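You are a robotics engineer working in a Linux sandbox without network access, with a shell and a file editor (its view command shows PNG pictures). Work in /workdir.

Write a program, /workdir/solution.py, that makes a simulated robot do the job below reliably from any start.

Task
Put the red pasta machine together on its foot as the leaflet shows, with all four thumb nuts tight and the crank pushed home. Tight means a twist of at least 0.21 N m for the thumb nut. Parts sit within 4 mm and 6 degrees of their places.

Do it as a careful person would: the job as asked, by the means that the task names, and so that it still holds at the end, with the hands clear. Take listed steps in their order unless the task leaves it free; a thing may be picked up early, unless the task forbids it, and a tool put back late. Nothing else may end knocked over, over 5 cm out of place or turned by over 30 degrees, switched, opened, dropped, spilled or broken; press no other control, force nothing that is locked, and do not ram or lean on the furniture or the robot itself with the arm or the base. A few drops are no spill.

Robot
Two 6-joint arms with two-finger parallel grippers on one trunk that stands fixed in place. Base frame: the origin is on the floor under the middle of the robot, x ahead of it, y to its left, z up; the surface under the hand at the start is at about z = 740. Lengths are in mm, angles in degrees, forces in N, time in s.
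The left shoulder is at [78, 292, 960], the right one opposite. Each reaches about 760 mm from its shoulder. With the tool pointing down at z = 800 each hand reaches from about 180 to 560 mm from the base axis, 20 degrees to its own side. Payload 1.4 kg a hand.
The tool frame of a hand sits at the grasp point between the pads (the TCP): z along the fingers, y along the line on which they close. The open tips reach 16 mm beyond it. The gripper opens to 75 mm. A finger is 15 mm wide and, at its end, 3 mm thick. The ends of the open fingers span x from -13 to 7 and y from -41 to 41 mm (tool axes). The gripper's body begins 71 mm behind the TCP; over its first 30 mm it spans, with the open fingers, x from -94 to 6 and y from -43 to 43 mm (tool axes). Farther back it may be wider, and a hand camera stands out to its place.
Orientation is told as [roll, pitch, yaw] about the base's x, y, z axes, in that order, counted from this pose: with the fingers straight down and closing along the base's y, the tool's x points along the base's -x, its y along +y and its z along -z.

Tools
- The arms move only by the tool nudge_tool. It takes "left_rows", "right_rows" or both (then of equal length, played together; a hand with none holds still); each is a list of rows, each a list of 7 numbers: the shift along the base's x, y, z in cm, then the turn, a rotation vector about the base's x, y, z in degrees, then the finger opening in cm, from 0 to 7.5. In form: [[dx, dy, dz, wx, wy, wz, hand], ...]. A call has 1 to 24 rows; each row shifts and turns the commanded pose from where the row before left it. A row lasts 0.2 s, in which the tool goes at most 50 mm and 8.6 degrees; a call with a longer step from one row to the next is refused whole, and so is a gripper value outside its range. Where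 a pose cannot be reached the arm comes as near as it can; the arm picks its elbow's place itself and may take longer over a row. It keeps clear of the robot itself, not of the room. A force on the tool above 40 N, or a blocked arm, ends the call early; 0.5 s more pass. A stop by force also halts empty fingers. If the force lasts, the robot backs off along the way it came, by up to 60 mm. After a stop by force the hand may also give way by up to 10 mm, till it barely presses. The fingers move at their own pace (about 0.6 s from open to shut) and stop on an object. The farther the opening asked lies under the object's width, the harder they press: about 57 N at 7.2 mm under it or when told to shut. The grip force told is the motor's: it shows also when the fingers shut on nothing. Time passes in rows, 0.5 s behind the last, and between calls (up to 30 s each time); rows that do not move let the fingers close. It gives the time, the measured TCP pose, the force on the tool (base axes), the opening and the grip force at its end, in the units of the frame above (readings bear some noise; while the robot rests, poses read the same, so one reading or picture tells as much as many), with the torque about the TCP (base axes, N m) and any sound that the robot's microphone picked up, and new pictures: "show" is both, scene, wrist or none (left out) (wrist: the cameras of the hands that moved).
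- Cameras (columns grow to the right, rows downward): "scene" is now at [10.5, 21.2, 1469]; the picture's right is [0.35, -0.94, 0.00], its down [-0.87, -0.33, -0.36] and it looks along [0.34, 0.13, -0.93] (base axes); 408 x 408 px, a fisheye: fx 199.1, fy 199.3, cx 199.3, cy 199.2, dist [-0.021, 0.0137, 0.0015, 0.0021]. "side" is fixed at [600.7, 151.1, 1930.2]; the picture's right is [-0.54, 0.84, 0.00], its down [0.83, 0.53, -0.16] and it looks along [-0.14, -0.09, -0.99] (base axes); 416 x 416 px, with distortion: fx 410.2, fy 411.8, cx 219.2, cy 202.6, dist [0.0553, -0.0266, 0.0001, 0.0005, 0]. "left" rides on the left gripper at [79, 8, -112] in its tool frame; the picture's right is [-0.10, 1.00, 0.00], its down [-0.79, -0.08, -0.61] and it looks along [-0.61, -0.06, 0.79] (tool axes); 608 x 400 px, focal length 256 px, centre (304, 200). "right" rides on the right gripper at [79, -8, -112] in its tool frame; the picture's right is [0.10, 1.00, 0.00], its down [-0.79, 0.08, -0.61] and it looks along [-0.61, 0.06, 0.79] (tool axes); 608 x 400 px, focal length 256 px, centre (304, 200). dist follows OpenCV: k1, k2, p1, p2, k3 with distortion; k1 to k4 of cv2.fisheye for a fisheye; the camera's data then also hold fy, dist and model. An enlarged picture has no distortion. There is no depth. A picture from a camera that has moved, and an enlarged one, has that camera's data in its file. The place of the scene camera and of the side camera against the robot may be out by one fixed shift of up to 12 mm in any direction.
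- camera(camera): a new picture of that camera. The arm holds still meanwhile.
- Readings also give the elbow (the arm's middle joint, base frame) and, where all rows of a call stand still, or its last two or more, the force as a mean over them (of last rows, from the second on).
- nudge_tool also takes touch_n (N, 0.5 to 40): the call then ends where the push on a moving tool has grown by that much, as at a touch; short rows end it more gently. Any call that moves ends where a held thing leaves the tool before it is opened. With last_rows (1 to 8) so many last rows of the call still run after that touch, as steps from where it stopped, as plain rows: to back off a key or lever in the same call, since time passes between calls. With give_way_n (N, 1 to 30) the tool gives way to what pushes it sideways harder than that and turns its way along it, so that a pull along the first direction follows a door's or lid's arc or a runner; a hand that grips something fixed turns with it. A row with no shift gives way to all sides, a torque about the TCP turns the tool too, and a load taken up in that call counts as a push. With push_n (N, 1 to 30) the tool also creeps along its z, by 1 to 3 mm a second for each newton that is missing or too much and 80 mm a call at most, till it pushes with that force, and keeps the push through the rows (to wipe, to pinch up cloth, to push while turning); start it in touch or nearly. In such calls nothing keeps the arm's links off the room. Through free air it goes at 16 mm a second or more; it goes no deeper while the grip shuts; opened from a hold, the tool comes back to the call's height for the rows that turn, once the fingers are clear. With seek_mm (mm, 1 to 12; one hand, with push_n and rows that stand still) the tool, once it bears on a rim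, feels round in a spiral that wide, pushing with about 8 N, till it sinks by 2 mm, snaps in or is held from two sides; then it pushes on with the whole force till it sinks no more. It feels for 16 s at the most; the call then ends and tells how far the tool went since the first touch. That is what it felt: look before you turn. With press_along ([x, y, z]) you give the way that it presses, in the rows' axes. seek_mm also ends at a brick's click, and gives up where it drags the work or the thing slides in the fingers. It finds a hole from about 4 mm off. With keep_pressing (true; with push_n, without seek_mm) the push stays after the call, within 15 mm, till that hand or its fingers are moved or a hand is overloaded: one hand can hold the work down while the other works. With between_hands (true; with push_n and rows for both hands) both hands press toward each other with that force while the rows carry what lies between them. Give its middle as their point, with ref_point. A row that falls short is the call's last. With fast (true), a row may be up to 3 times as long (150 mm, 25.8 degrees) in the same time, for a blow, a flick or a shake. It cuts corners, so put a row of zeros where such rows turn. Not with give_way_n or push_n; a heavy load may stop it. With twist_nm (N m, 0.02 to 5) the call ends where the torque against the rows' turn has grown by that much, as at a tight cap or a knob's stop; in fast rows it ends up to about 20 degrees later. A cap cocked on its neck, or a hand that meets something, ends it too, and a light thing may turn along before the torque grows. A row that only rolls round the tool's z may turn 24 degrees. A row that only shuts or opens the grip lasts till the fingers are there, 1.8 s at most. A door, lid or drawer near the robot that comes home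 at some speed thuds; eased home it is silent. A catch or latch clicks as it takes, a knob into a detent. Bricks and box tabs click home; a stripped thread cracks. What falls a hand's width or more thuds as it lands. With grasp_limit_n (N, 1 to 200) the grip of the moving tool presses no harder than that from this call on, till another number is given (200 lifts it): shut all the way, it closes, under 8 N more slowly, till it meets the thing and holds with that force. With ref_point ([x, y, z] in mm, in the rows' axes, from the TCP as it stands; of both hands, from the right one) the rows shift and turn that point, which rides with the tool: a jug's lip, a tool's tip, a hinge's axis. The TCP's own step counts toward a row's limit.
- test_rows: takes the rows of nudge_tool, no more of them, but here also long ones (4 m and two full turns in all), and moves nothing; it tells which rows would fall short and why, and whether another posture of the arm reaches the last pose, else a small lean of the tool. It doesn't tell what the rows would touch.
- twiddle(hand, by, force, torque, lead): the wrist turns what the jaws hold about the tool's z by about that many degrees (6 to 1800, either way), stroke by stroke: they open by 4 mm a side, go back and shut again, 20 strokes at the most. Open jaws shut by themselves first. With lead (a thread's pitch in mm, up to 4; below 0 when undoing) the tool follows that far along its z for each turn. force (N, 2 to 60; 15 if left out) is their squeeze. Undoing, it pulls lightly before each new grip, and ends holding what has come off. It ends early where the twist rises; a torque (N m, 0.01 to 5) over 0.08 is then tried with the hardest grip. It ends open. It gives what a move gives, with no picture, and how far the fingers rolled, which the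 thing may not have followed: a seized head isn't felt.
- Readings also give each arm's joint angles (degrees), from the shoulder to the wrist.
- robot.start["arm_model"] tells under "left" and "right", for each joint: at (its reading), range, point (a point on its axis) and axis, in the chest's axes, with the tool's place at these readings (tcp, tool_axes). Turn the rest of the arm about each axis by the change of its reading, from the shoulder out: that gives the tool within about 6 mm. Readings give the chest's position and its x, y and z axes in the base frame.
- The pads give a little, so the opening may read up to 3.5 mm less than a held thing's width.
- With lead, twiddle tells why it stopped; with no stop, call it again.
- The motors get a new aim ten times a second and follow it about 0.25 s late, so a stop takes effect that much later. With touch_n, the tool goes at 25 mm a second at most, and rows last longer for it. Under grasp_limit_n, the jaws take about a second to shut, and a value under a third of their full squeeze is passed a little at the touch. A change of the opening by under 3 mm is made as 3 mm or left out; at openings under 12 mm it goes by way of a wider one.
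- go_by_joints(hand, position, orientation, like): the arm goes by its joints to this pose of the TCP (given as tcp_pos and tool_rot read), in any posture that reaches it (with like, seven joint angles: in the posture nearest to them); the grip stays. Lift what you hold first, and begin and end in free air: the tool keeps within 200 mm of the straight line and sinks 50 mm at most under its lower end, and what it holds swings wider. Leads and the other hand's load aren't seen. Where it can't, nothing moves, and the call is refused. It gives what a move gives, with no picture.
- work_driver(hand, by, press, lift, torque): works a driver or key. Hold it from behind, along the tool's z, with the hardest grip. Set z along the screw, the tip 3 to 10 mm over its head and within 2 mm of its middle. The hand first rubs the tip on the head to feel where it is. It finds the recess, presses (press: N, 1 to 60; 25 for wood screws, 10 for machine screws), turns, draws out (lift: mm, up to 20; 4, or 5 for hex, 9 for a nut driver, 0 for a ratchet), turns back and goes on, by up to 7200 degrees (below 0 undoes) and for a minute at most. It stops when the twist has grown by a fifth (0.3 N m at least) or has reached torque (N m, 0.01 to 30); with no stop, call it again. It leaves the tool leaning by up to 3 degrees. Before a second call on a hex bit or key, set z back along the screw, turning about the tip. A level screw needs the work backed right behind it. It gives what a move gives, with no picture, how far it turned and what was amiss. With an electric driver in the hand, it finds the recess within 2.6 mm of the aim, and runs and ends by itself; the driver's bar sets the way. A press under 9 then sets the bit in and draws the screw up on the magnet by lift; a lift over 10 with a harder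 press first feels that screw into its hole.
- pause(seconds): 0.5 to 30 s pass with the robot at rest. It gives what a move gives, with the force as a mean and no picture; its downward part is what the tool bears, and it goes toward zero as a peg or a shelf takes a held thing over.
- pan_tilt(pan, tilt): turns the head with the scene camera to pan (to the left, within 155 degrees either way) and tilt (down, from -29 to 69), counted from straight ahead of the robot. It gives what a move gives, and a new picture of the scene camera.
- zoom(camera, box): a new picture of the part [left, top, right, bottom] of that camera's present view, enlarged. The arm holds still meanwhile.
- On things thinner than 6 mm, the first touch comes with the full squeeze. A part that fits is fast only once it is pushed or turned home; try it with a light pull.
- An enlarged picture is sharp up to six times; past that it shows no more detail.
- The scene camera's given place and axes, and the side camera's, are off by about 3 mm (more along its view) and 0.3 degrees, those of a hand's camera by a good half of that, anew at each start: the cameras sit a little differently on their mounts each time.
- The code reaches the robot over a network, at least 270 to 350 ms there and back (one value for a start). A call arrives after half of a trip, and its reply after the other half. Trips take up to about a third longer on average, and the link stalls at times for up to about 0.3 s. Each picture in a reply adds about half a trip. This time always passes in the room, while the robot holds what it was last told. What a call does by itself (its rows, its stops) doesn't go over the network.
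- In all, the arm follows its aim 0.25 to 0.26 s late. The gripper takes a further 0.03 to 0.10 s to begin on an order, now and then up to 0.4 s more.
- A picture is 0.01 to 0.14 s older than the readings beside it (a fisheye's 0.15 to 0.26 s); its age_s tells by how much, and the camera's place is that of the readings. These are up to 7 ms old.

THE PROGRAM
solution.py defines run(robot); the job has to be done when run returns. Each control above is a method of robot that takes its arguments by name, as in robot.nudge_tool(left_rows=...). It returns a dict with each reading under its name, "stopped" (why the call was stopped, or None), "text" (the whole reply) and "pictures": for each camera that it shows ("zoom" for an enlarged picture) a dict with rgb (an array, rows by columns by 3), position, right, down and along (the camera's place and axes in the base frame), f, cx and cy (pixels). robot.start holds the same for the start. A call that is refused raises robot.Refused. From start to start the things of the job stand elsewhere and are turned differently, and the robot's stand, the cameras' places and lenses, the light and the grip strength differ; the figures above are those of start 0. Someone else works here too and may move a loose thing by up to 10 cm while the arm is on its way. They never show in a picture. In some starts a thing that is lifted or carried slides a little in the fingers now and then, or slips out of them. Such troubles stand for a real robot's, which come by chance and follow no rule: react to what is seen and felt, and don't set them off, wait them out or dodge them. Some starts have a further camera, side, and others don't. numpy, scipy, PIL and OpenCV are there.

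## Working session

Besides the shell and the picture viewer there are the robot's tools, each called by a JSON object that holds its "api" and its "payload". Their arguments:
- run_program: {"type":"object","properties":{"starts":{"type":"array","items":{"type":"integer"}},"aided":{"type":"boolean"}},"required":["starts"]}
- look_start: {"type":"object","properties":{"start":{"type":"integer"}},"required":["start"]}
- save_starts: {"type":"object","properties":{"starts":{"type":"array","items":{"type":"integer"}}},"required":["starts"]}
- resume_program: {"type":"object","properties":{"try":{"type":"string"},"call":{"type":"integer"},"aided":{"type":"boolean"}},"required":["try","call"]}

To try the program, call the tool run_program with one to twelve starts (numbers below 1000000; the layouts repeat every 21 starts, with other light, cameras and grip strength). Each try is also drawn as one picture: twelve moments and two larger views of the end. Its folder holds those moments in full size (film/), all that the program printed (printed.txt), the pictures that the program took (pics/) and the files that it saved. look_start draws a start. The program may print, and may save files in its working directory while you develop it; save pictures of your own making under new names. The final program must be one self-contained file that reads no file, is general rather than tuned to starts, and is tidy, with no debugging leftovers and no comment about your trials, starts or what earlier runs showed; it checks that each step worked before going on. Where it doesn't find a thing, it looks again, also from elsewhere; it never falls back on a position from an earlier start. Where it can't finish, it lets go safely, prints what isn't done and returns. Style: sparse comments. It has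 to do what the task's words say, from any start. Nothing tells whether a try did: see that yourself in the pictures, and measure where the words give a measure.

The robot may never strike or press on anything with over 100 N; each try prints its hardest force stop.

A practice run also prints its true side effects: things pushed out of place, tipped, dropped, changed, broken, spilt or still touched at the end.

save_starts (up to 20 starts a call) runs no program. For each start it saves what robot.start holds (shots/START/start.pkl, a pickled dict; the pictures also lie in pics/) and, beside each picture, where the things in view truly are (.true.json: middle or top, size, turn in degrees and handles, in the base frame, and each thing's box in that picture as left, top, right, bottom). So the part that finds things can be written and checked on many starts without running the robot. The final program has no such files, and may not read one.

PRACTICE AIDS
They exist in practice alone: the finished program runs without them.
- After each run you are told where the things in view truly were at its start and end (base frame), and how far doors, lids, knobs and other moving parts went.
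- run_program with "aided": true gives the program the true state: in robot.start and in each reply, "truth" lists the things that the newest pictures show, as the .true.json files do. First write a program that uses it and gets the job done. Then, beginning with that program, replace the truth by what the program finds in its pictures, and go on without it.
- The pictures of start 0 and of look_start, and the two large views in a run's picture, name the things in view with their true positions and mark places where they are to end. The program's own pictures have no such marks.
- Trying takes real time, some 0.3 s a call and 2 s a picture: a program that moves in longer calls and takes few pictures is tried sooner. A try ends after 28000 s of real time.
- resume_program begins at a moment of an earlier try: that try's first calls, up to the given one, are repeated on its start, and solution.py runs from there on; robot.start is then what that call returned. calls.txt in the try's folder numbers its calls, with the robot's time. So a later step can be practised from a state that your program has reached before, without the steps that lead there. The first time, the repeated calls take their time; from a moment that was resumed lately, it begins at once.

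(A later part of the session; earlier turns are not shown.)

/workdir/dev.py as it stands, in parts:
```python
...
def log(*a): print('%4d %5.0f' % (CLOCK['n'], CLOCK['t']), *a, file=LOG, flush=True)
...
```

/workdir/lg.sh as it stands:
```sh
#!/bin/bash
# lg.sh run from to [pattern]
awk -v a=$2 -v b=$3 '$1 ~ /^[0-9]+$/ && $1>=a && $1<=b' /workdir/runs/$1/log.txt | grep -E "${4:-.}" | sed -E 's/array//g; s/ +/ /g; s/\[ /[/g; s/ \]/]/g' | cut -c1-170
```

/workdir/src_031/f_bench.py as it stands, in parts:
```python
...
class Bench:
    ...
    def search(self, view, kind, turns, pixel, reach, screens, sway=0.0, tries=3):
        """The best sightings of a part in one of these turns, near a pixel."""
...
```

```bash
cd /workdir; for s in 71 72; do echo "-- $s"; grep -E "== |TROUBLE|found|forgot" runs/031_start$s/log.txt | sed -E 's/array//g; s/ +/ /g; s/\[ /[/g; s/ \]/]/g; s/ cost.*//' | cut -c1-140 | uniq -f 2 | head -70; done
```

```text
-- 71
 11 10 == bearing left from [554. 123.39 754.99] to [305. 25. 740.]
 35 84 == drag nut right [615.8 5.94 748.5] [-0. -30. 0.]
 45 129 TROUBLE out of reach
 45 129 == drag nut left [615.8 5.94 748.5] [-0. -15. 0.]
 49 169 TROUBLE the nut is not as it seemed
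 60 180 forgot bearing [309.07 23.92 755.18] 0.12998592073223503 0.44646840523561876
 60 180 found [('bearing', ([309.89, 29.99, 755.]), ([-0., 0., 1.]))] missing []
 60 180 == dial frame left from [467.72 198.02 770.95] to [508.36 86.48 788.]
 84 256 == crank frame right from [711.04 -306.31 770.95] to [310.2 -72. 740.]
 88 268 TROUBLE out of reach
 88 268 == crank frame right from [716.72 -303.05 771.65] to [310.2 -72. 740.]
 107 306 == crank frame right from [306.19 -74.56 771.52] to [508.03 -87.52 788.]
 153 410 == drag chute left [396.1 17.7 757.78] [-28.98 -7.76 0.]
 164 444 == chute left from [349.87 15.53 759.12] to [430. 450. 740.]
 180 477 == chute left from [433.29 453.97 758.71] to [508.2 -0.52 794.]
 214 545 == scraper right from [456.34 -269.49 755.53] to [521.7 -0.55 828.]
 242 602 == scraper right from [419.22 -270.1 755.53] to [494.7 -0.5 828.]
 315 772 == bearing right from [309.89 29.99 755.] to [521.53 -87.55 840.]
 340 820 == bearing left from [522.92 474.48 755.] to [521.86 86.45 840.]
 363 863 == bearing left from [584.61 476.95 754.99] to [494.53 -87.5 840.]
 414 962 == bearing left from [521.57 415.64 755.] to [494.86 86.5 840.]
 438 1004 == roller right from [319.33 -271.51 760.36] to [521.7 -0.55 856.1]
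 473 1068 == roller right from [694.54 -153.03 752.38] to [355. -500. 752.44]
 493 1110 == roller right from [366.76 -487.82 751.26] to [494.7 -0.5 856.1]
 522 1158 == yoke left from [530.94 327.5 760.45] to [508.03 -87.52 850.]
 546 1211 == yoke left from [351.43 397.52 760.45] to [508.36 86.48 850.]
 567 1255 == nut right from [518.75 -296.84 748.5] to [551.03 -87.6 882.]
 640 1371 == screw right lean 54 range 126
 735 1643 == nut right from [418.89 -441.95 748.49] to [305. 25. 740.]
 753 1681 == nut left from [303.37 22.2 749.24] to [551.36 86.4 882.]
 777 1726 == screw left lean 45 range 132
 850 1932 == nut right from [603.69 -376.85 748.49] to [465.03 -87.44 882.]
 875 1981 == screw right lean 27 range 150
 923 2144 TROUBLE no nut can be reached
-- 72
 11 10 == scraper right from [646.78 -148.89 747.5] to [430. 75. 740.]
 38 77 == dial frame left from [534.14 50.59 770.94] to [299. 275. 740.]
 63 132 == dial frame left from [306.13 275.61 770.56] to [518.13 -8.79 788.]
 86 179 == crank frame right from [552.09 -455.01 770.86] to [518.47 -182.78 788.]
 115 244 == chute right from [358.22 -83.39 757.86] to [518.3 -95.79 794.]
 138 291 == scraper right from [429.46 75.84 748.82] to [531.8 -95.76 828.]
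 170 350 == scraper right from [474.91 -306.9 755.55] to [504.8 -95.81 828.]
 196 398 == bearing right from [320.65 14.96 755.] to [531.97 -182.76 840.]
 230 468 == bearing left from [550.06 272.39 755.] to [531.63 -8.76 840.]
 253 511 == bearing left from [527.65 237.76 755.] to [305. -25. 740.]
 271 550 == bearing right from [304.31 -25.03 755.57] to [504.97 -182.81 840.]
 294 594 == bearing left from [579.7 371.53 755.] to [504.63 -8.81 840.]
 322 643 == roller right from [390.67 -305.14 760.34] to [531.8 -95.76 856.1]
 349 699 == roller right from [335.13 -451.21 757.53] to [504.8 -95.81 856.1]
 382 760 == yoke right from [321.34 107.76 760.45] to [518.47 -182.78 850.]
 408 809 == yoke left from [552.41 151.46 760.48] to [518.13 -8.79 850.]
 432 858 == nut right from [629.63 -316.38 748.5] to [561.47 -182.7 882.]
 454 903 == screw right lean 36 range 138
 463 921 TROUBLE missed the nut
 463 921 == screw right lean 36 range 138
 472 936 TROUBLE missed the nut
 472 936 == screw right lean 36 range 138
 480 949 TROUBLE the nut is gone
 493 962 found [('nut', ([655.2 , -86.75, 748.5]), ([0., 0., 1.]))] missing []
 493 962 == nut right from [543.7 -250.27 748.5] to [561.47 -182.7 882.]
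 513 1005 == screw right lean 36 range 138
 522 1022 TROUBLE missed the nut
 522 1022 == screw right lean 36 range 138
 530 1035 TROUBLE missed the nut
 530 1035 == screw right lean 36 range 138
 538 1048 TROUBLE the nut is gone
 549 1055 found [] missing ['nut']
 598 1103 == drag nut right [777.53 -358.46 748.5] [-120. 0. 0.]
 608 1129 == nut right from [685.8 -365.23 748.09] to [561.47 -182.7 882.]
 645 1193 == screw right lean 36 range 138
 694 1357 == drag nut right [759.61 -445.71 748.5] [-115.91 31.06 0.]
 705 1382 == nut right from [664.29 -422.08 748.21] to [561.13 -8.7 882.]
 731 1428 == screw left lean 54 range 108
 793 1646 == drag nut right [655.2 -86.75 748.5] [-7.76 -28.98 0.]
 803 1678 == drag nut right [650.55 -106.35 748.46] [-15. -25.98 0.]
 812 1702 TROUBLE no nut can be reached
 826 1727 found [('nut', ([644.68, -126.92, 748.5]), ([0., -0., 1.]))] missing []
 826 1727 == drag nut right [644.68 -126.92 748.5] [-31.06 -115.91 0.]
 836 1754 == drag nut right [639.25 -135.35 748.5] [7.5 12.99 0.]
 845 1776 == drag nut right [646.59 -123.04 748.45] [-31.06 -115.91 0.]
 856 1800 == nut right from [619.82 -229.96 748.23] to [475.47 -182.87 882.]
 879 1842 == screw right lean 9 range 192
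 930 1979 TROUBLE no nut can be reached
```

```bash
cd /workdir; cat src/f_bench.py
```

```text
# ---------------------------------------------------------------- what stands on the table

FRAMES = ('dial frame', 'crank frame')
PARTS = {'dial frame': 1, 'crank frame': 1, 'chute': 1, 'scraper': 2, 'bearing': 4, 'roller': 2, 'yoke': 2, 'nut': 4,
         'hopper': 1, 'crank': 1}
MAIN_MATERIAL = {'dial frame': RED, 'crank frame': RED, 'yoke': RED, 'bearing': BRASS, 'scraper': BLUE, 'crank': WOOD,
                 'chute': PALE, 'hopper': PALE, 'roller': PALE, 'nut': BLACK}
# After how many degrees about the upright a part looks the same again.
PERIOD = {'scraper': 180, 'bearing': 180, 'roller': 180, 'yoke': 180, 'hopper': 180, 'nut': 30}
# The ways a part can lie, the usual one first.
FRAME_RESTS = [EYE, rx(90), rx(-70), rx(180), ry(90)]
RESTS = {'dial frame': FRAME_RESTS, 'crank frame': FRAME_RESTS, 'chute': [EYE, ry(90), ry(206)],
         'scraper': [EYE, ry(90), ry(180)], 'bearing': [EYE, rx(90), ry(90), rx(180)], 'roller': [EYE],
         'yoke': [EYE, rx(90), rx(168)], 'nut': [EYE, rx(180), rx(90)], 'hopper': [EYE, rx(180), ry(70)],
         'crank': [ry(-90), ry(90)]}


def nearest_rest(thing):
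    return max(RESTS[thing.kind], key=lambda rest: rest[2] @ thing.place[2, :3])


def levelled(thing):
    """The turn of a part that lies flat about as this one does."""
    rest = nearest_rest(thing)
    return rz(yaw_of(thing.place[:3, :3] @ rest.T)) @ rest


class Sighting:
    def __init__(self, view, kind, place, fit):
        area, agreement, self.shown, _ = view.match(SHAPES[kind], [place], 0)[0]
        self.kind, self.place, self.fit, self.quality, self.agreement = kind, place, fit, fit.quality, agreement
        self.score, self.outline = area * fit.quality, fit.count * (fit.quality - 0.55) / view.scale(fit.centre)
        self.worth, self.sharp = self.score + 6 * self.outline, fit.quality > 0.62 and self.outline > 8 and agreement > -0.4
        self.good = agreement > 0.2 and fit.quality > 0.52 and agreement + fit.quality > 0.95 and self.shown > 0.12


class Bench:
    """The table, the walls beside it and the things on it."""

    def __init__(self):
        self.things, self.phantoms, self.fixtures, self.walls, self.table = [], [], {}, [], None

    @property
    def foot(self):
        return self.fixtures['foot']

    def bodies(self, but=()):
        return [t.body() for t in [*self.fixtures.values(), *self.things] if t not in but]

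    def missing(self):
        kinds = [t.kind for t in self.things]
        short = [kind for kind, count in PARTS.items() if kinds.count(kind) < count]
        return list(dict.fromkeys([*FRAMES, *short])) if set(short) & set(FRAMES) else short

    def on_table(self, points, margin=0.0):
        place, half = self.table
        return (np.abs(apply(inv(place), points)[..., :2]) < half - margin).all(-1)

    def floor(self, points):
        """The height of what a thing would rest on, under each point."""
        if 'rack' not in self.fixtures:
            return np.full(points.shape[:-1], TABLE_Z)
        board = SHAPES['rack'].pieces[0].high
        return TABLE_Z + board[2] * (np.abs(apply(inv(self.fixtures['rack'].place), points)) < board)[..., :2].all(-1)

    def rested(self, shape, turn, at, rock=False):
        """The pose of a shape that rests with its middle above a point; with rock, it tips along its length."""
        places = []
        for tip in np.arange(-14, 15, 1.0) if rock else [0]:
            tipped = rot(unit(np.cross(UP, turn[:, 1])) * tip) @ turn
            place = pose(tipped, np.r_[at[:2], 0] - tipped @ shape.middle)
            points = apply(place, shape.at if rock else shape.corners)
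            lift = np.max((self.floor(points) if rock else TABLE_Z) - points[:, 2])
            places.append((lift, shifted(place, lift * UP)))
        return min(places, key=lambda p: p[0])[1]

    def near_rack(self, shape, place):
        return self.floor(apply(place, shape.at[::4])).max() > TABLE_Z

    def slid(self, view, shape, place, shift, rise=0.001):
        """The place moved so that it shifts by so many pixels: over the table, and by the share rise up or down."""
        middle = apply(place, shape.middle)
        ray = view.rays(view.pixels(middle) + shift)
        weighted = ray / (1, 1, rise ** 2)
        return shifted(place, view.eye + ray * (weighted @ (middle - view.eye)) / (weighted @ ray) - middle)

    def sight(self, view, kind, place, screens, sway=0.0):
        """Settles a guess at a part on the picture's edges and rates it; sway is the camera's doubt in height."""
        shape = SHAPES[kind]
        middle = apply(place, shape.middle)
        raised = shifted(place, view.ground(view.pixels(middle), middle[2] + 8) - middle)
        loose = kind in ('scraper', 'roller') and self.near_rack(shape, raised)
        place = raised if loose else place
        first, tilt = int(np.clip(4 * view.scale(place[:3, 3]), 6, 14)), 0.3 + sway / 2
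        for _ in range(1 + loose):
            if loose:
                level = rot(np.cross(UP, place[:3, 1]) * np.degrees(place[2, 1])) @ place[:3, :3]
                pixel = view.pixels(apply(place, shape.middle))
                for _ in range(2):
                    place = self.rested(shape, level, view.ground(pixel, apply(place, shape.middle)[2]), True)
            doubt = spread(rz(yaw_of(place)), 6, 6, 0.3 + sway * (1 + loose), tilt + 3 * loose,
                           tilt + 10 * loose * (kind == 'scraper'), 8)
            fit = view.fit([(shape, place)], doubt, screens, reaches=(first, first * 2 // 3, 4))
            place = fit.motion @ place
        return Sighting(view, kind, place, fit)

    def settle(self, view, kind, place, screens, doubt):
        """The same for a part whose place is known within some mm."""
        first = int(np.clip(1.5 * doubt * view.scale(place[:3, 3]), 6, 16))
        tilt = 0.3 * doubt + 4 * (kind == 'scraper')
        covariance = spread(rz(yaw_of(place)), doubt, doubt, 0.5 * doubt, 0.3 * doubt, tilt, doubt)
        fit = view.fit([(SHAPES[kind], place)], covariance, screens, reaches=(first, first * 2 // 3, 5, 4))
        return Sighting(view, kind, fit.motion @ place, fit)

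    def refind(self, view, thing, screens, doubt):
        """The best sighting of a part that lies within some mm of where it was, and at about the same height."""
        starts, height = [thing.place], thing.middle()[2]
        for reach, step in ((4.5, 0), (2, 1), (1.5, 0.6), (1, 0.3))[:4 if doubt > 3 else 2]:
            middle = apply(starts[-1], thing.shape.middle)
            places = [nudged(starts[-1], np.r_[0, 0, 0, yaw * UP], middle) for yaw in np.unique(np.array([-1, 0, 1]) * step * doubt)]
            (*_, shift), best = max(zip(view.match(thing.shape, places, reach * doubt), places), key=lambda r: r[0][0] * (1 + r[0][1]))
            starts.append(self.slid(view, thing.shape, best, shift, 0.25))
        ray = unit(apply(starts[-1], thing.shape.middle) - view.eye)
        starts += [shifted(starts[-1], s * 0.8 * doubt * ray / max(-ray[2], 0.4)) for s in BOTH]
        return max((self.settle(view, thing.kind, start, screens, doubt) for start in starts),
                   key=lambda s: s.worth - 0.06 * abs(s.worth) * ((apply(s.place, thing.shape.middle)[2] - height) / doubt) ** 2)

    def in_machine(self, thing):
        return thing.middle()[2] > TABLE_Z + 35 and (np.abs(apply(inv(self.foot.place), thing.middle())[:2]) < (88, 108)).all()

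    def search(self, view, kind, turns, pixel, reach, screens, sway=0.0, tries=3):
        """The best sightings of a part in one of these turns, near a pixel."""
        shape = SHAPES[kind]
        height = apply(self.rested(shape, turns[0], UP), shape.middle)[2]
        places = [self.rested(shape, turn, view.ground(pixel, height)) for turn in turns]
        ranked = sorted(zip(view.match(shape, places, reach), places), key=lambda r: -r[0][0])
        chosen = []
        for (area, agreement, _, shift), place in ranked:
            if len(chosen) < tries and area > 0.6 * ranked[0][0][0] and agreement > 0.15 and all(
                    norm(offset(place, other)[3:]) > 20 for other, _ in chosen):
                chosen.append((place, self.slid(view, shape, place, shift)))
        return [self.sight(view, kind, place, screens, sway) for _, place in chosen]

    def turns(self, kind, rest):
        step = min(30.0, 420 / SHAPES[kind].radius)
        period = PERIOD.get(kind, 360) if rest[2, 2] ** 2 > 0.99 else 360
        return [rz(yaw) @ rest for yaw in np.linspace(0, period, int(period / step), endpoint=False)]

    def prepare(self, view, screens):
        """Sets a picture up for finding parts: only the table counts, and not what is known on it."""
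        view.classify()
        y, x = np.mgrid[:view.size[1]:4, :view.size[0]:4]
        within = self.on_table(view.ground(np.dstack([x, y]), TABLE_Z + 4), 2)
        within = cv2.resize(np.uint8(within), tuple(view.size), interpolation=cv2.INTER_NEAREST)
        view.hidden |= (within == 0) & (view.like[RED] < 0) & (view.like[BLUE] < 0)
        view.hide([body for body in screens if body[0] is not SHAPES['rack']])
        if 'rack' in self.fixtures:
            board = np.zeros_like(view.hidden)
            view.paint(board, self.fixtures['rack'].body(), 1)
            view.like[WOOD][cv2.dilate(board, np.ones((5, 5), np.uint8)) > 0] = 0

    def discover(self, view, screens=(), sway=0.0, fallen=False):
        """Adds the missing parts that a picture shows; with fallen, also those that lie in another way."""
        screens = list(screens)
        self.prepare(view, self.bodies() + screens)
        found = []
        for material in dict.fromkeys(MAIN_MATERIAL.values()):
            spent = np.zeros_like(view.hidden)
            for _ in range(14):
                kinds = [k for k in self.missing() if MAIN_MATERIAL[k] == material]
                mask = np.uint8((view.like[material] > 0.2) & (view.hidden + spent == 0))
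                count, labels, stats, centres = cv2.connectedComponentsWithStats(
                    cv2.morphologyEx(mask, cv2.MORPH_OPEN, np.ones((3, 3), np.uint8)))
                if count < 2 or not kinds:
                    break
                blob = 1 + np.argmax(stats[1:, cv2.CC_STAT_AREA])
                if stats[blob, cv2.CC_STAT_AREA] < 40 * view.scale(view.ground(centres[blob])) ** 2:
                    break
                sightings = [s for kind in kinds for rest in RESTS[kind][:None if fallen else 1]
                             for s in self.search(view, kind, self.turns(kind, rest), centres[blob],
                                                  0.7 * SHAPES[kind].radius + 5, self.bodies() + screens, sway)]
                if globals().get('DEBUG'): print(material, view.ground(centres[blob]), stats[blob, 4], [(s.kind, round(s.agreement, 2), round(s.quality, 2), round(s.shown, 2), round(s.score)) for s in sightings])  # DEBUG
                least = (0.55 if material == BLACK else 0.3) * bool(fallen or sway)
                sightings = [s for s in sightings if s.good and s.shown > least and self.room_for(s)]
                if sightings:
                    best = max(sightings, key=lambda s: s.score)
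                    found.append(Thing(best.kind, best.place))
                    found[-1].sighting = best
                    self.things.append(found[-1])
                    view.hide([found[-1].body()])
                    view.hidden |= cv2.dilate(view.hidden, np.ones((7, 7), np.uint8)) & (labels == blob)
                else:
                    spent[labels == blob] = 1
        if any(t.kind in FRAMES for t in found):
            self.tell_frames_apart(view, [t for t in found if t.kind in FRAMES], screens)
        return found

    def room_for(self, sighting):
        points = apply(sighting.place, SHAPES[sighting.kind].at[::3])
        others = [body for body in self.bodies() if body[0] is not SHAPES['rack']]
        if any(t.kind == sighting.kind and norm(t.middle() - sighting.fit.centre) < 12 for t in self.phantoms):
            return False
        return self.on_table(points.mean(0)) and all(np.mean(s.distance(apply(inv(p), points)) < -2) < 0.2 for s, p in others)

    def find_fixture(self, view, kind, near, reach, yaws):
        shape = SHAPES[kind]
        for _ in range(2):
            places = [self.rested(shape, rz(yaw), near) for yaw in yaws]
            (_, agreement, _, shift), place = max(zip(view.match(shape, places, reach), places), key=lambda r: r[0][0])
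            place, reach = self.slid(view, shape, place, shift), 30
            near = apply(place, shape.middle)
        free = 10 if kind == 'foot' else 0.5
        fit = view.fit([(shape, place)], spread(EYE, 10, 10, free, 0.3, 0.3, 4), self.bodies(), reaches=(14, 9, 6, 4, 4))
        if agreement > 0.2 and fit.quality > 0.35:
            self.fixtures[kind] = Thing(kind, fit.motion @ place)
            self.fixtures[kind].sighting = (agreement, fit.quality)

    def find_table(self, view):
        green = cv2.morphologyEx(np.uint8(view.like[GREEN] > 0.6), cv2.MORPH_OPEN, np.ones((9, 9), np.uint8))
        _, labels, stats, _ = cv2.connectedComponentsWithStats(green)
        y, x = np.nonzero(labels == 1 + np.argmax(stats[1:, cv2.CC_STAT_AREA]))
        points = view.ground(np.c_[x, y][::7])
        centre, _, yaw = cv2.minAreaRect(np.float32(points[:, :2]))
        place = pose(rz((yaw + 45) % 90 - 45), (*centre, TABLE_Z))
        half = np.abs(apply(inv(place), points))[:, :2].max(0)
        self.table = place, half
        self.walls = [(place[:3, i], place[:3, i] @ place[:3, 3] + half[i]) for i in (0, 1)]

    def survey(self, view):
        """Reads the first picture of the whole table. The foot's known height sets the camera right."""
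        self.find_table(view.classify())
        self.prepare(view, [])
        self.find_fixture(view, 'foot', self.table[0][:3, 3], 300, np.arange(-30, 31, 3))
        if 'foot' not in self.fixtures:
            raise Trouble('the foot is not in sight')
        level = pose(rz(yaw_of(self.foot.place)), (*self.foot.place[:2, 3], TABLE_Z + FOOT_HEIGHT))
        view.place, self.foot.place = level @ inv(self.foot.place) @ view.place, level
        self.find_table(view)
        for kind, yaws in (('leaflet', np.arange(-20, 21, 2)), ('rack', np.arange(-45, 46, 3))):
            view.hide(self.bodies())
            self.find_fixture(view, kind, self.table[0][:3, 3] + (200 * (kind == 'leaflet'), 0, 0), 450, yaws)
        self.discover(view)

    def tell_frames_apart(self, view, frames, screens):
        """The side frames differ only in their boss, which may face away; evidence for kind and side adds up."""
        self.prepare(view, [*self.bodies(frames), *screens])
        for frame in frames:
            others = [*self.bodies([frame]), *screens]
            seen = [self.settle(view, kind, frame.place @ pose(rz(a)), others, 2) for kind in FRAMES for a in (0, 180)]
            log('     frames', [(round(s.score), round(s.outline), round(yaw_of(s.place))) for s in seen])  # DEBUG
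            if any(s.good for s in seen):
                frame.evidence += np.reshape([s.worth for s in seen], (2, 2)) * view.scale(frame.middle())
        both = [t for t in self.things if t.kind in FRAMES]
        orders = [kinds for kinds in itertools.permutations((0, 1), len(both))
                  if all(FRAMES[k] == t.kind for k, t in zip(kinds, both) if t.fitted)]
        for k, frame in zip(max(orders, key=lambda kinds: sum(t.evidence[k].max() for k, t in zip(kinds, both))), both):
            flip = not frame.fitted and frame.evidence[k, 1] > frame.evidence[k, 0]
            frame.become(FRAMES[k], frame.place @ pose(rz(180 * flip)))
            frame.evidence = np.roll(frame.evidence, int(flip), 1)
```

```bash
cd /workdir; ./lg.sh 031_start72 432 463 | grep -v "pulse\|cpu" | cut -c1-150; echo ....; ./lg.sh 031_start72 500 522 | grep -v "pulse\|cpu"| cut -c1-150; echo ....; ./lg.sh 031_start72 615 650 | grep -v "pulse\|cpu"| cut -c1-150
```

```text
 432 858 glance [-0.43 -2.84 -0.42 -0.07 0.7 0.23] q 0.79 n 2045
 432 858 fix [0.28 0.9 3.46 -2.03 -1.32 -0.06] q 0.84 n 830
 432 858 CHECKPOINT 6
 432 858 == nut right from [629.63 -316.38 748.5] to [561.47 -182.7 882.] cost 5.5 final 1 rough 0 gap 9 lean 27 27 slant [0. 0. 0.] pinch [0. 0. 12.]
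 433 861 reset moved [-0.03 -0.08 0.07 -0.07 -0.02 0.02]
 434 865 travel left 16 rows; miss [-0.19 -0.08 -0.01 0.08 -0.04 -0.18] [-0.55 0.58 0.21] bias [0.02 -0.27 -0.25 -0.17 -0.03 0.03]
 435 870 travel right 15 rows; miss [-0.08 0.01 0.44 -0.47 -0.27 0.06] [-0.31 0.06 -1.89] bias [-0.08 -0.4 -0.09 -0.22 -0.12 -0.03]
 436 870 spot [(([-1.14, 1.08, -0.57, -0.64, -0.6 , 14.33]), 'agree 0.70 q 0.84 shown 1.00')]
 438 873 spot [(([-0.45, -0.67, 0.26, 0.23, 0.4 , 1.27]), 'agree 0.51 q 0.87 shown 1.00')]
 438 873 at 14 miss in tool [0.25 0.33 1.14 0.99 -0.25 1.16]
 439 875 at 2 miss in tool [-0.31 0.49 1.2 -0.02 -0.17 -0.11]
 440 877 grazed at [0.47 0.6 0.89 0.01 -0.16 0.11]
 441 878 width 26.0 of 27.5
 443 881 load [0.6 -0.35 0.25 0.12 -0.01 -0.04] q 0.80 n 1067
 443 881 goal [0. 0. 0. 0. 0. 60.] lean 27
 444 886 travel right 14 rows; miss [-0.08 -0.13 -0.1 -0.03 -0.28 -0.18] [0.65 0.11 1.81] bias [-0.05 -0.39 -0.02 -0.22 -0.07 -0.02]
 445 886 anchor [-0.73 0.97 -0.16 0.14 0.14 0.32] q 0.73 n 3684
 445 886 load [0.61 1.48 -0.96 -0.1 0.15 -0.09] q 0.87 n 222
 447 888 anchor [-0.56 -0.78 0.65 -0.38 0.22 0.21] q 0.63 n 4251
 447 888 stud [-0.15 -0.37 -0. -0. -0. -0.] q 0.84 n 123
 448 888 anchor [0.15 -0.33 0.33 -0.21 -0.02 0.14] q 0.65 n 3104
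 448 888 load [-0.37 -0.9 0.71 0.19 -0.09 0.14] q 0.84 n 667
 448 888 aim [0.04 0.38 8.16 0.76 0.06 0.17] miss 1.5
 449 892 aim [0.75 -0.18 7.89 0.53 -0.31 1.11] miss 0.6
 450 894 dipped to [-0.75 -1.15 7.4 0.36 0.85 -0.04] [1.3 0.3 0.9]
 451 894 anchor [0.05 -0.57 -0.44 -0.37 -0.09 0.18] q 0.58 n 2332
 451 894 load [0.09 0.2 -0.07 0.12 -0.12 -0.05] q 0.82 n 752
 451 894 nut at [-0.59 -0.89 7.52 0.7 0.84 -0.17]
 451 894 first stroke 112
 453 900 TEXT None ['heard: thud']
 454 903 CHECKPOINT 6
 454 903 == screw right lean 36 range 138
 455 904 reset moved [0.01 0. -0. -0. -0. 0.]
 457 911 travel right 24 rows; miss [-0.1 0.5 -0.46 0.28 -0.03 -0.13] [0.25 -0.77 -2.17] bias [-0.03 -0.49 0.07 -0.27 -0.02 0.05]
 458 911 anchor [-1.26 1.25 -0.75 -0.26 0.1 0.43] q 0.75 n 2774
 460 914 anchor [-0.72 1. 1.52 0.68 0.31 0.38] q 0.68 n 3727
 460 914 nut [0.24 0.27 5.69 -0.76 0.17 -1.65] q 0.47 n 411
 460 914 height 8.98
 463 921 TROUBLE missed the nut
 463 921 CHECKPOINT 6
 463 921 == screw right lean 36 range 138
....
 500 980 width 26.8 of 27.5
 502 983 load [0.43 -1.11 0.52 -0.46 0.13 -0.07] q 0.83 n 1100
 502 983 goal [0. 0. 0. 0. 0. -30.] lean 29
 503 988 travel right 16 rows; miss [-0.06 0.14 -0.34 0.45 0.07 -0.07] [-0.41 -0.86 0.22] bias [0.04 -0.28 -0.27 0.03 -0.02 0.02]
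 504 988 anchor [-0.36 1.86 -0.1 0.15 -0.05 0.31] q 0.74 n 3669
 504 988 load [0.62 1.47 -0.88 0.22 0.17 -0.04] q 0.86 n 232
 506 990 anchor [-0.89 -1.94 0.93 -0.36 0.27 -0.09] q 0.60 n 4108
 506 990 stud [-0.02 -0.44 -0.01 -0. -0. -0.] q 0.83 n 125
 507 990 anchor [0.15 -0.36 -0.26 -0.25 -0.16 0.28] q 0.66 n 3075
 507 990 load [-0.55 -1.26 0.8 -0.05 -0.17 0.15] q 0.85 n 678
 507 990 aim [-0.29 1.39 8.49 0.35 0.04 0.06] miss 2.4
 508 994 aim [0.89 0.77 8.72 -0.17 -0.62 1.37] miss 0.7
 509 996 dipped to [-0.37 0.19 7.83 -0.32 0.55 0.] [-3.8 0.3 -1.1]
 510 996 anchor [-0.22 -0.08 -0.28 -0.2 -0.06 0.14] q 0.63 n 2478
 510 996 load [-0.06 -0.14 0.1 0.01 -0.02 -0.18] q 0.85 n 758
 510 996 nut at [-0.14 -0.08 8. -0.26 0.5 -0.14]
 510 996 first stroke 112
 513 1005 TEXT None ['heard: thud']
 513 1005 CHECKPOINT 6
 513 1005 == screw right lean 36 range 138
 514 1006 reset moved [-0.02 0.02 -0.08 0.03 -0.01 -0.02]
 516 1013 travel right 24 rows; miss [0. -0.27 -0.18 0.4 -0.25 -0.19] [-0.93 0.6 3.22] bias [0.04 -0.26 -0.2 -0.09 0.06 0.03]
 517 1013 anchor [-0.52 0.27 -0.68 -0.1 0.01 0.26] q 0.76 n 2702
 519 1016 anchor [-0.85 1.13 1.9 0.64 0.21 0.25] q 0.68 n 3689
 519 1016 nut [0.91 0.15 5.65 -1.13 0.37 7.58] q 0.46 n 411
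 519 1016 height 9.86
 522 1022 TROUBLE missed the nut
 522 1022 CHECKPOINT 6
 522 1022 == screw right lean 36 range 138
....
 615 1143 at 0 miss in tool [-0.69 0.44 -1.77 -0.47 0.11 0.07]
 616 1144 width 26.0 of 27.5
 618 1147 load [0.46 -0.65 -0.02 -0.32 0.02 -0.05] q 0.77 n 1105
 618 1147 goal [0. 0. 0. 0. 0. 75.] lean 36
 620 1154 travel right 22 rows; miss [0.05 0.22 0.49 0.34 0.02 -0.29] [-3.2 -0.02 -4.6] bias [-0.01 -0.39 -0.29 -0.14 0.08 0.1]
 621 1154 anchor [-0.59 1.41 -0.73 -0.01 0.06 0.14] q 0.75 n 3013
 621 1154 load [-0.1 1.22 -0.5 0.03 0.44 0.03] q 0.87 n 215
 623 1156 anchor [-0.3 -0.6 0.78 0.06 0.09 0.16] q 0.63 n 5384
 623 1156 stud [-0.09 -0.23 -0. -0. -0. -0.] q 0.83 n 128
 624 1156 anchor [-0.07 0.1 0.21 0.14 0.08 0.25] q 0.65 n 3502
 624 1156 load [0.15 -0.95 0.31 -0.14 -0.28 0.39] q 0.85 n 654
 624 1156 aim [0.8 0.5 12.16 -0.25 -0.7 0.14] miss 1.1
 625 1160 aim [0.45 0.3 2.95 -0.45 -0.11 0.8] miss 0.4
 626 1162 dipped to [-0.13 -0.08 8.3 -0.51 0.34 0.05] [0.5 0. 1.3]
 627 1163 dipped to [0.11 -0.38 8.18 -0.51 0.35 -0.01] [-3.6 0.2 -0.5]
 628 1163 anchor [-0.07 0.87 -0.62 -0.02 0.6 0.13] q 0.59 n 2881
 628 1163 load [-0.14 -0.27 0.13 0.03 0.13 0.41] q 0.81 n 763
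 628 1163 nut at [-0.53 -1.65 9.27 -0.37 -0.03 0.44]
 630 1166 anchor [-0.19 0.6 0.83 0.06 0.26 0.27] q 0.62 n 3298
 630 1166 load [0.06 0.19 -0.09 0. 0.01 0.16] q 0.84 n 705
 630 1166 aim [0.4 -1.03 4.43 -0.39 -0.48 0.57] miss 1.4
 631 1169 aim [0.77 -1.1 4.68 -0.35 -0.7 0.78] miss 1.5
 632 1170 aim [1. 0.6 5.48 0.26 -0.84 1.17] miss 0.8
 633 1170 anchor [0.42 -0.66 0.13 -0.16 0.48 0.06] q 0.61 n 3353
 633 1170 load [0.03 0.03 0.01 0.03 -0.02 0.08] q 0.84 n 695
 633 1170 aim [0.57 1.14 5.53 0.44 -1.09 1.38] miss 1.4
 634 1173 aim [0.26 0.26 5.03 -0.02 -0.86 0.89] miss 0.5
 635 1175 dipped to [-0.56 0.32 8.46 0.02 -0.13 -0.] [1.6 0.8 1.1]
 636 1176 dipped to [-0.55 0.35 8.19 0.06 -0.07 0.01] [-3.3 0.7 -1.2]
 637 1176 anchor [-0.05 0.08 -0.05 -0.04 0.56 0.17] q 0.58 n 2945
 637 1176 load [-0.11 -0.06 0.01 0.01 0.14 -0.19] q 0.81 n 760
 637 1176 nut at [-0.46 0.11 8.66 0.02 -0.1 -0.19]
 639 1179 anchor [0.59 -0.57 0.14 -0.22 0.26 0.16] q 0.63 n 3412
 639 1179 load [-0.01 0.03 0. -0.02 0.09 -0.09] q 0.85 n 678
 639 1179 aim [0.47 0.46 7.53 0.2 -0.9 -0.32] miss 0.8
 640 1182 dipped to [-0.72 0.42 8.31 0.15 0.15 0.05] [2. 0.6 1.7]
 641 1184 dipped to [-0.55 0.74 5.8 0.14 0.27 0.27] [-2.5 0.2 -0.3]
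 642 1184 anchor [0.5 0.15 0.42 0.07 -0.04 0.14] q 0.57 n 2851
 642 1184 load [0.03 -0.16 -0.01 -0.19 -0.91 -0.78] q 0.78 n 781
 642 1184 nut at [-0.08 0.56 5.6 -0.26 -0.33 -0.48]
 642 1184 first stroke 136
 645 1193 CHECKPOINT 6
 645 1193 == screw right lean 36 range 138
 646 1194 reset moved [-0.08 0. 0.13 -0.08 0. -0.01]
 648 1202 travel right 26 rows; miss [0.01 -0.39 -0.28 -0.17 0.01 -0.19] [1.84 0.22 4.71] bias [-0.01 -0.25 -0.21 -0.08 0.08 0.15]
 649 1202 anchor [-0.07 0.69 -0.79 -0.09 -0.31 0.32] q 0.75 n 2691
```

```bash
cd /workdir; cat > t_nut.py <<'E'
import glob,re
num=lambda s:[float(x) for x in re.findall(r'-?\d+\.?\d*',s)]
for f in sorted(glob.glob('runs/02[0-9]_*/log.txt')+glob.glob('runs/03*/log.txt')):
    L=open(f).read().split('\n');cur=[];dips=[];wait=False
    for l in L:
        if 'dipped to' in l: v=num(l.split('dipped to')[1]);dips.append('%.1f'%v[2])
        elif 'nut at' in l: v=num(l.split('nut at')[1]);cur.append('(%s|%.1f,%.1f z%.1f)'%(' '.join(dips),v[0],v[1],v[2]));dips=[]
        elif 'first stroke' in l: wait=True;st=l.split()[-1]
        elif wait and 'thud' in l: cur.append('THUD')
        elif wait and re.search(r' nut \[',l):
            v=num(l.split(' nut [')[1]);print(f[5:16],st,len(cur),' '.join(cur[-3:]),'=> z%.1f q%.2f'%(v[2],v[6]));cur=[];wait=False
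E
python t_nut.py | cut -c1-200; grep -n "'nut'\|'stud'" -A2 src/c_parts.py | cut -c1-220
```

```text
020_start19 72 4 (9.0 9.3|0.1,0.5 z9.3) (9.6 9.3|-2.5,-1.1 z9.6) (12.3 6.0|-0.7,-0.6 z6.5) => z-0.3 q0.83
021_start28 80 1 (10.0 8.4|0.1,-0.1 z8.5) => z-0.5 q0.82
021_start28 48 5 (9.6 9.6|-1.4,0.5 z10.4) (9.8 9.8|-1.0,-0.4 z10.5) (5.7|0.7,-0.2 z7.1) => z-2.0 q0.30
021_start30 112 1 (6.5|0.4,0.4 z7.0) => z1.0 q0.82
021_start30 64 1 (5.5|-0.3,-1.0 z6.3) => z0.0 q0.85
021_start41 80 21 (9.2 9.0|0.5,0.3 z9.3) (9.9 9.7|1.2,0.8 z10.3) (8.8 6.5|0.0,-0.7 z6.0) => z0.2 q0.86
021_start41 80 4 (10.2 10.2|1.0,0.0 z10.8) (9.8 9.6|-1.6,-0.0 z9.2) (5.7|-1.9,-0.2 z7.2) => z-0.5 q0.85
021_start41 112 1 (5.4|0.1,0.3 z5.8) => z-0.6 q0.87
022_start43 72 1 (6.0|-0.0,0.1 z5.8) => z5.9 q0.88
022_start44 104 1 (5.9|0.0,0.2 z5.9) => z5.9 q0.89
022_start44 160 1 (5.9|-0.2,-0.5 z7.1) => z7.0 q0.86
022_start54 80 3 (5.4|2.1,0.6 z11.5) (10.2 8.9|-1.8,-1.6 z9.6) (6.2|-0.1,-0.4 z6.0) => z5.8 q0.90
022_start54 136 4 (9.2 9.1|0.1,-0.5 z9.3) (9.2 9.1|-0.2,-2.1 z9.3) (6.0|0.0,1.6 z5.9) => z5.8 q0.86
023_start64 72 1 (5.4|0.1,0.8 z5.7) => z5.8 q0.80
023_start64 56 2 (9.4 9.3|-2.2,-1.4 z9.7) (9.0 6.0|-0.3,-1.2 z6.4) => z5.6 q0.89
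023_start70 80 1 (6.0|-0.0,0.3 z6.0) => z5.5 q0.86
024_start23 112 1 (5.9|0.2,0.2 z5.7) => z5.8 q0.87
024_start23 64 1 (9.2 8.0|1.2,1.2 z8.4) => z5.7 q0.86
024_start23 152 1 (6.1|-1.0,-1.8 z7.0) => z5.5 q0.87
024_start23 136 2 (9.1 9.1|0.3,-0.8 z8.9) (6.2|0.0,1.0 z5.7) => z5.3 q0.87
024_start27 120 2 (8.7 8.5|-1.9,-0.7 z9.2) (5.1|0.6,0.3 z7.5) => z6.0 q0.88
024_start27 64 1 (6.7|-2.3,0.3 z7.2) => z6.1 q0.87
024_start27 144 3 (8.5 8.3|-0.1,-0.3 z8.7) (8.7 8.4|0.0,-1.2 z8.6) (5.2|0.2,1.4 z5.3) => z5.9 q0.87
024_start27 128 1 (6.1|0.2,-0.4 z6.2) => z6.5 q0.86
024_start33 40 3 (8.8 8.6|-0.2,0.3 z8.9) (8.4 8.1|-1.2,-0.8 z9.0) (5.0|1.5,0.1 z5.6) => z5.1 q0.82
024_start33 104 3 (12.0 11.8 11.4|0.5,-1.7 z11.1) (9.6 9.6|-2.2,0.1 z10.1) (6.2|-1.5,-1.7 z7.5) => z5.6 q0.87
024_start33 152 1 (6.2|0.3,-0.2 z6.3) => z6.2 q0.87
024_start33 160 2 (10.2 10.1|-0.7,-0.1 z11.4) (10.3 7.5|1.0,0.2 z8.4) => z6.0 q0.86
025_start31 120 1 (6.2|0.1,0.7 z5.9) => z5.7 q0.87
025_start31 80 1 (6.9|-1.4,-0.3 z6.9) => z5.9 q0.90
025_start31 152 1 (8.1 5.1|0.2,-0.2 z5.8) => z5.5 q0.87
025_start31 104 1 (5.3|0.2,0.4 z6.1) => z6.2 q0.85
025_start42 72 4 (8.7 5.9|-7.0,-0.7 z11.0) (10.0 10.0|0.4,-1.0 z10.4) (9.1 6.6|-2.0,0.0 z7.1) => z6.5 q0.90
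025_start42 128 1 (6.1|0.4,0.4 z5.7) => z6.3 q0.89
025_start42 136 1 (6.0|0.2,-0.3 z6.1) => z5.8 q0.86
025_start42 40 1 (6.2|-0.1,0.1 z6.6) => z6.7 q0.86
031_start67 88 3 (17.4 6.8|1.5,-0.3 z9.4) (11.3 11.7 10.3|-0.4,-1.1 z9.1) (|0.2,0.9 z6.8) => z5.2 q0.88
031_start67 80 1 (6.5|-0.7,-0.2 z7.0) => z5.9 q0.88
031_start67 160 1 (5.6|0.1,0.2 z6.1) => z5.9 q0.87
031_start67 160 1 (6.0|-0.8,-0.8 z6.0) => z6.0 q0.81
031_start68 96 1 (5.6|0.1,0.5 z5.3) => z5.9 q0.87
031_start68 72 3 (9.7 9.1|-0.7,-0.0 z9.9) (9.9 9.7|0.6,-0.5 z10.7) (6.8|-1.2,-0.2 z7.1) => z6.1 q0.88
031_start68 152 1 (5.9|0.0,-0.4 z6.2) => z5.8 q0.87
031_start68 96 1 (7.7|0.0,0.6 z7.9) => z5.8 q0.86
031_start71 80 5 (8.9 9.0|-4.1,-0.0 z9.0) (8.4 8.3|-2.8,-5.7 z11.6) (5.7|0.5,-0.6 z5.9) => z4.9 q0.86
031_start71 88 1 (7.0|-1.0,-0.3 z7.1) => z5.9 q0.88
031_start71 136 1 (6.8|1.1,1.6 z5.0) => z6.1 q0.83
031_start72 112 2 (7.4|-0.6,-0.9 z7.5) THUD => z5.7 q0.47
031_start72 112 2 (7.8|-0.1,-0.1 z8.0) THUD => z5.7 q0.46
031_start72 136 3 (8.3 8.2|-0.5,-1.6 z9.3) (8.5 8.2|-0.5,0.1 z8.7) (8.3 5.8|-0.1,0.6 z5.6) => z5.4 q0.86
031_start72 72 1 (6.0|-0.1,-0.2 z6.0) => z5.8 q0.89
031_start72 152 1 (6.1|-0.1,0.7 z5.8) => z5.5 q0.85
75:    'stud': Shape([lathe((0, 0, -YOKE_TOP), [(YOKE_TOP - 4, 3)] + STUD[1:], 2, PALE)], step=0.6),
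76-    'dial frame': frame_shape(16, BLACK),
77-    'crank frame': frame_shape(11, MIRROR),
--
83:    'nut': Shape([lathe((0, 0, 0), [(4.7, 14), (17, 14)], 2, BLACK, 12), lathe((0, 0, 0), [(0, 8), (4.7, 8)], 2, BRASS)],
84-                 loop(ring((0, 0, 17), 3.3, 2), UP), step=1.2),
85-    'hopper': hopper_shape(),
```

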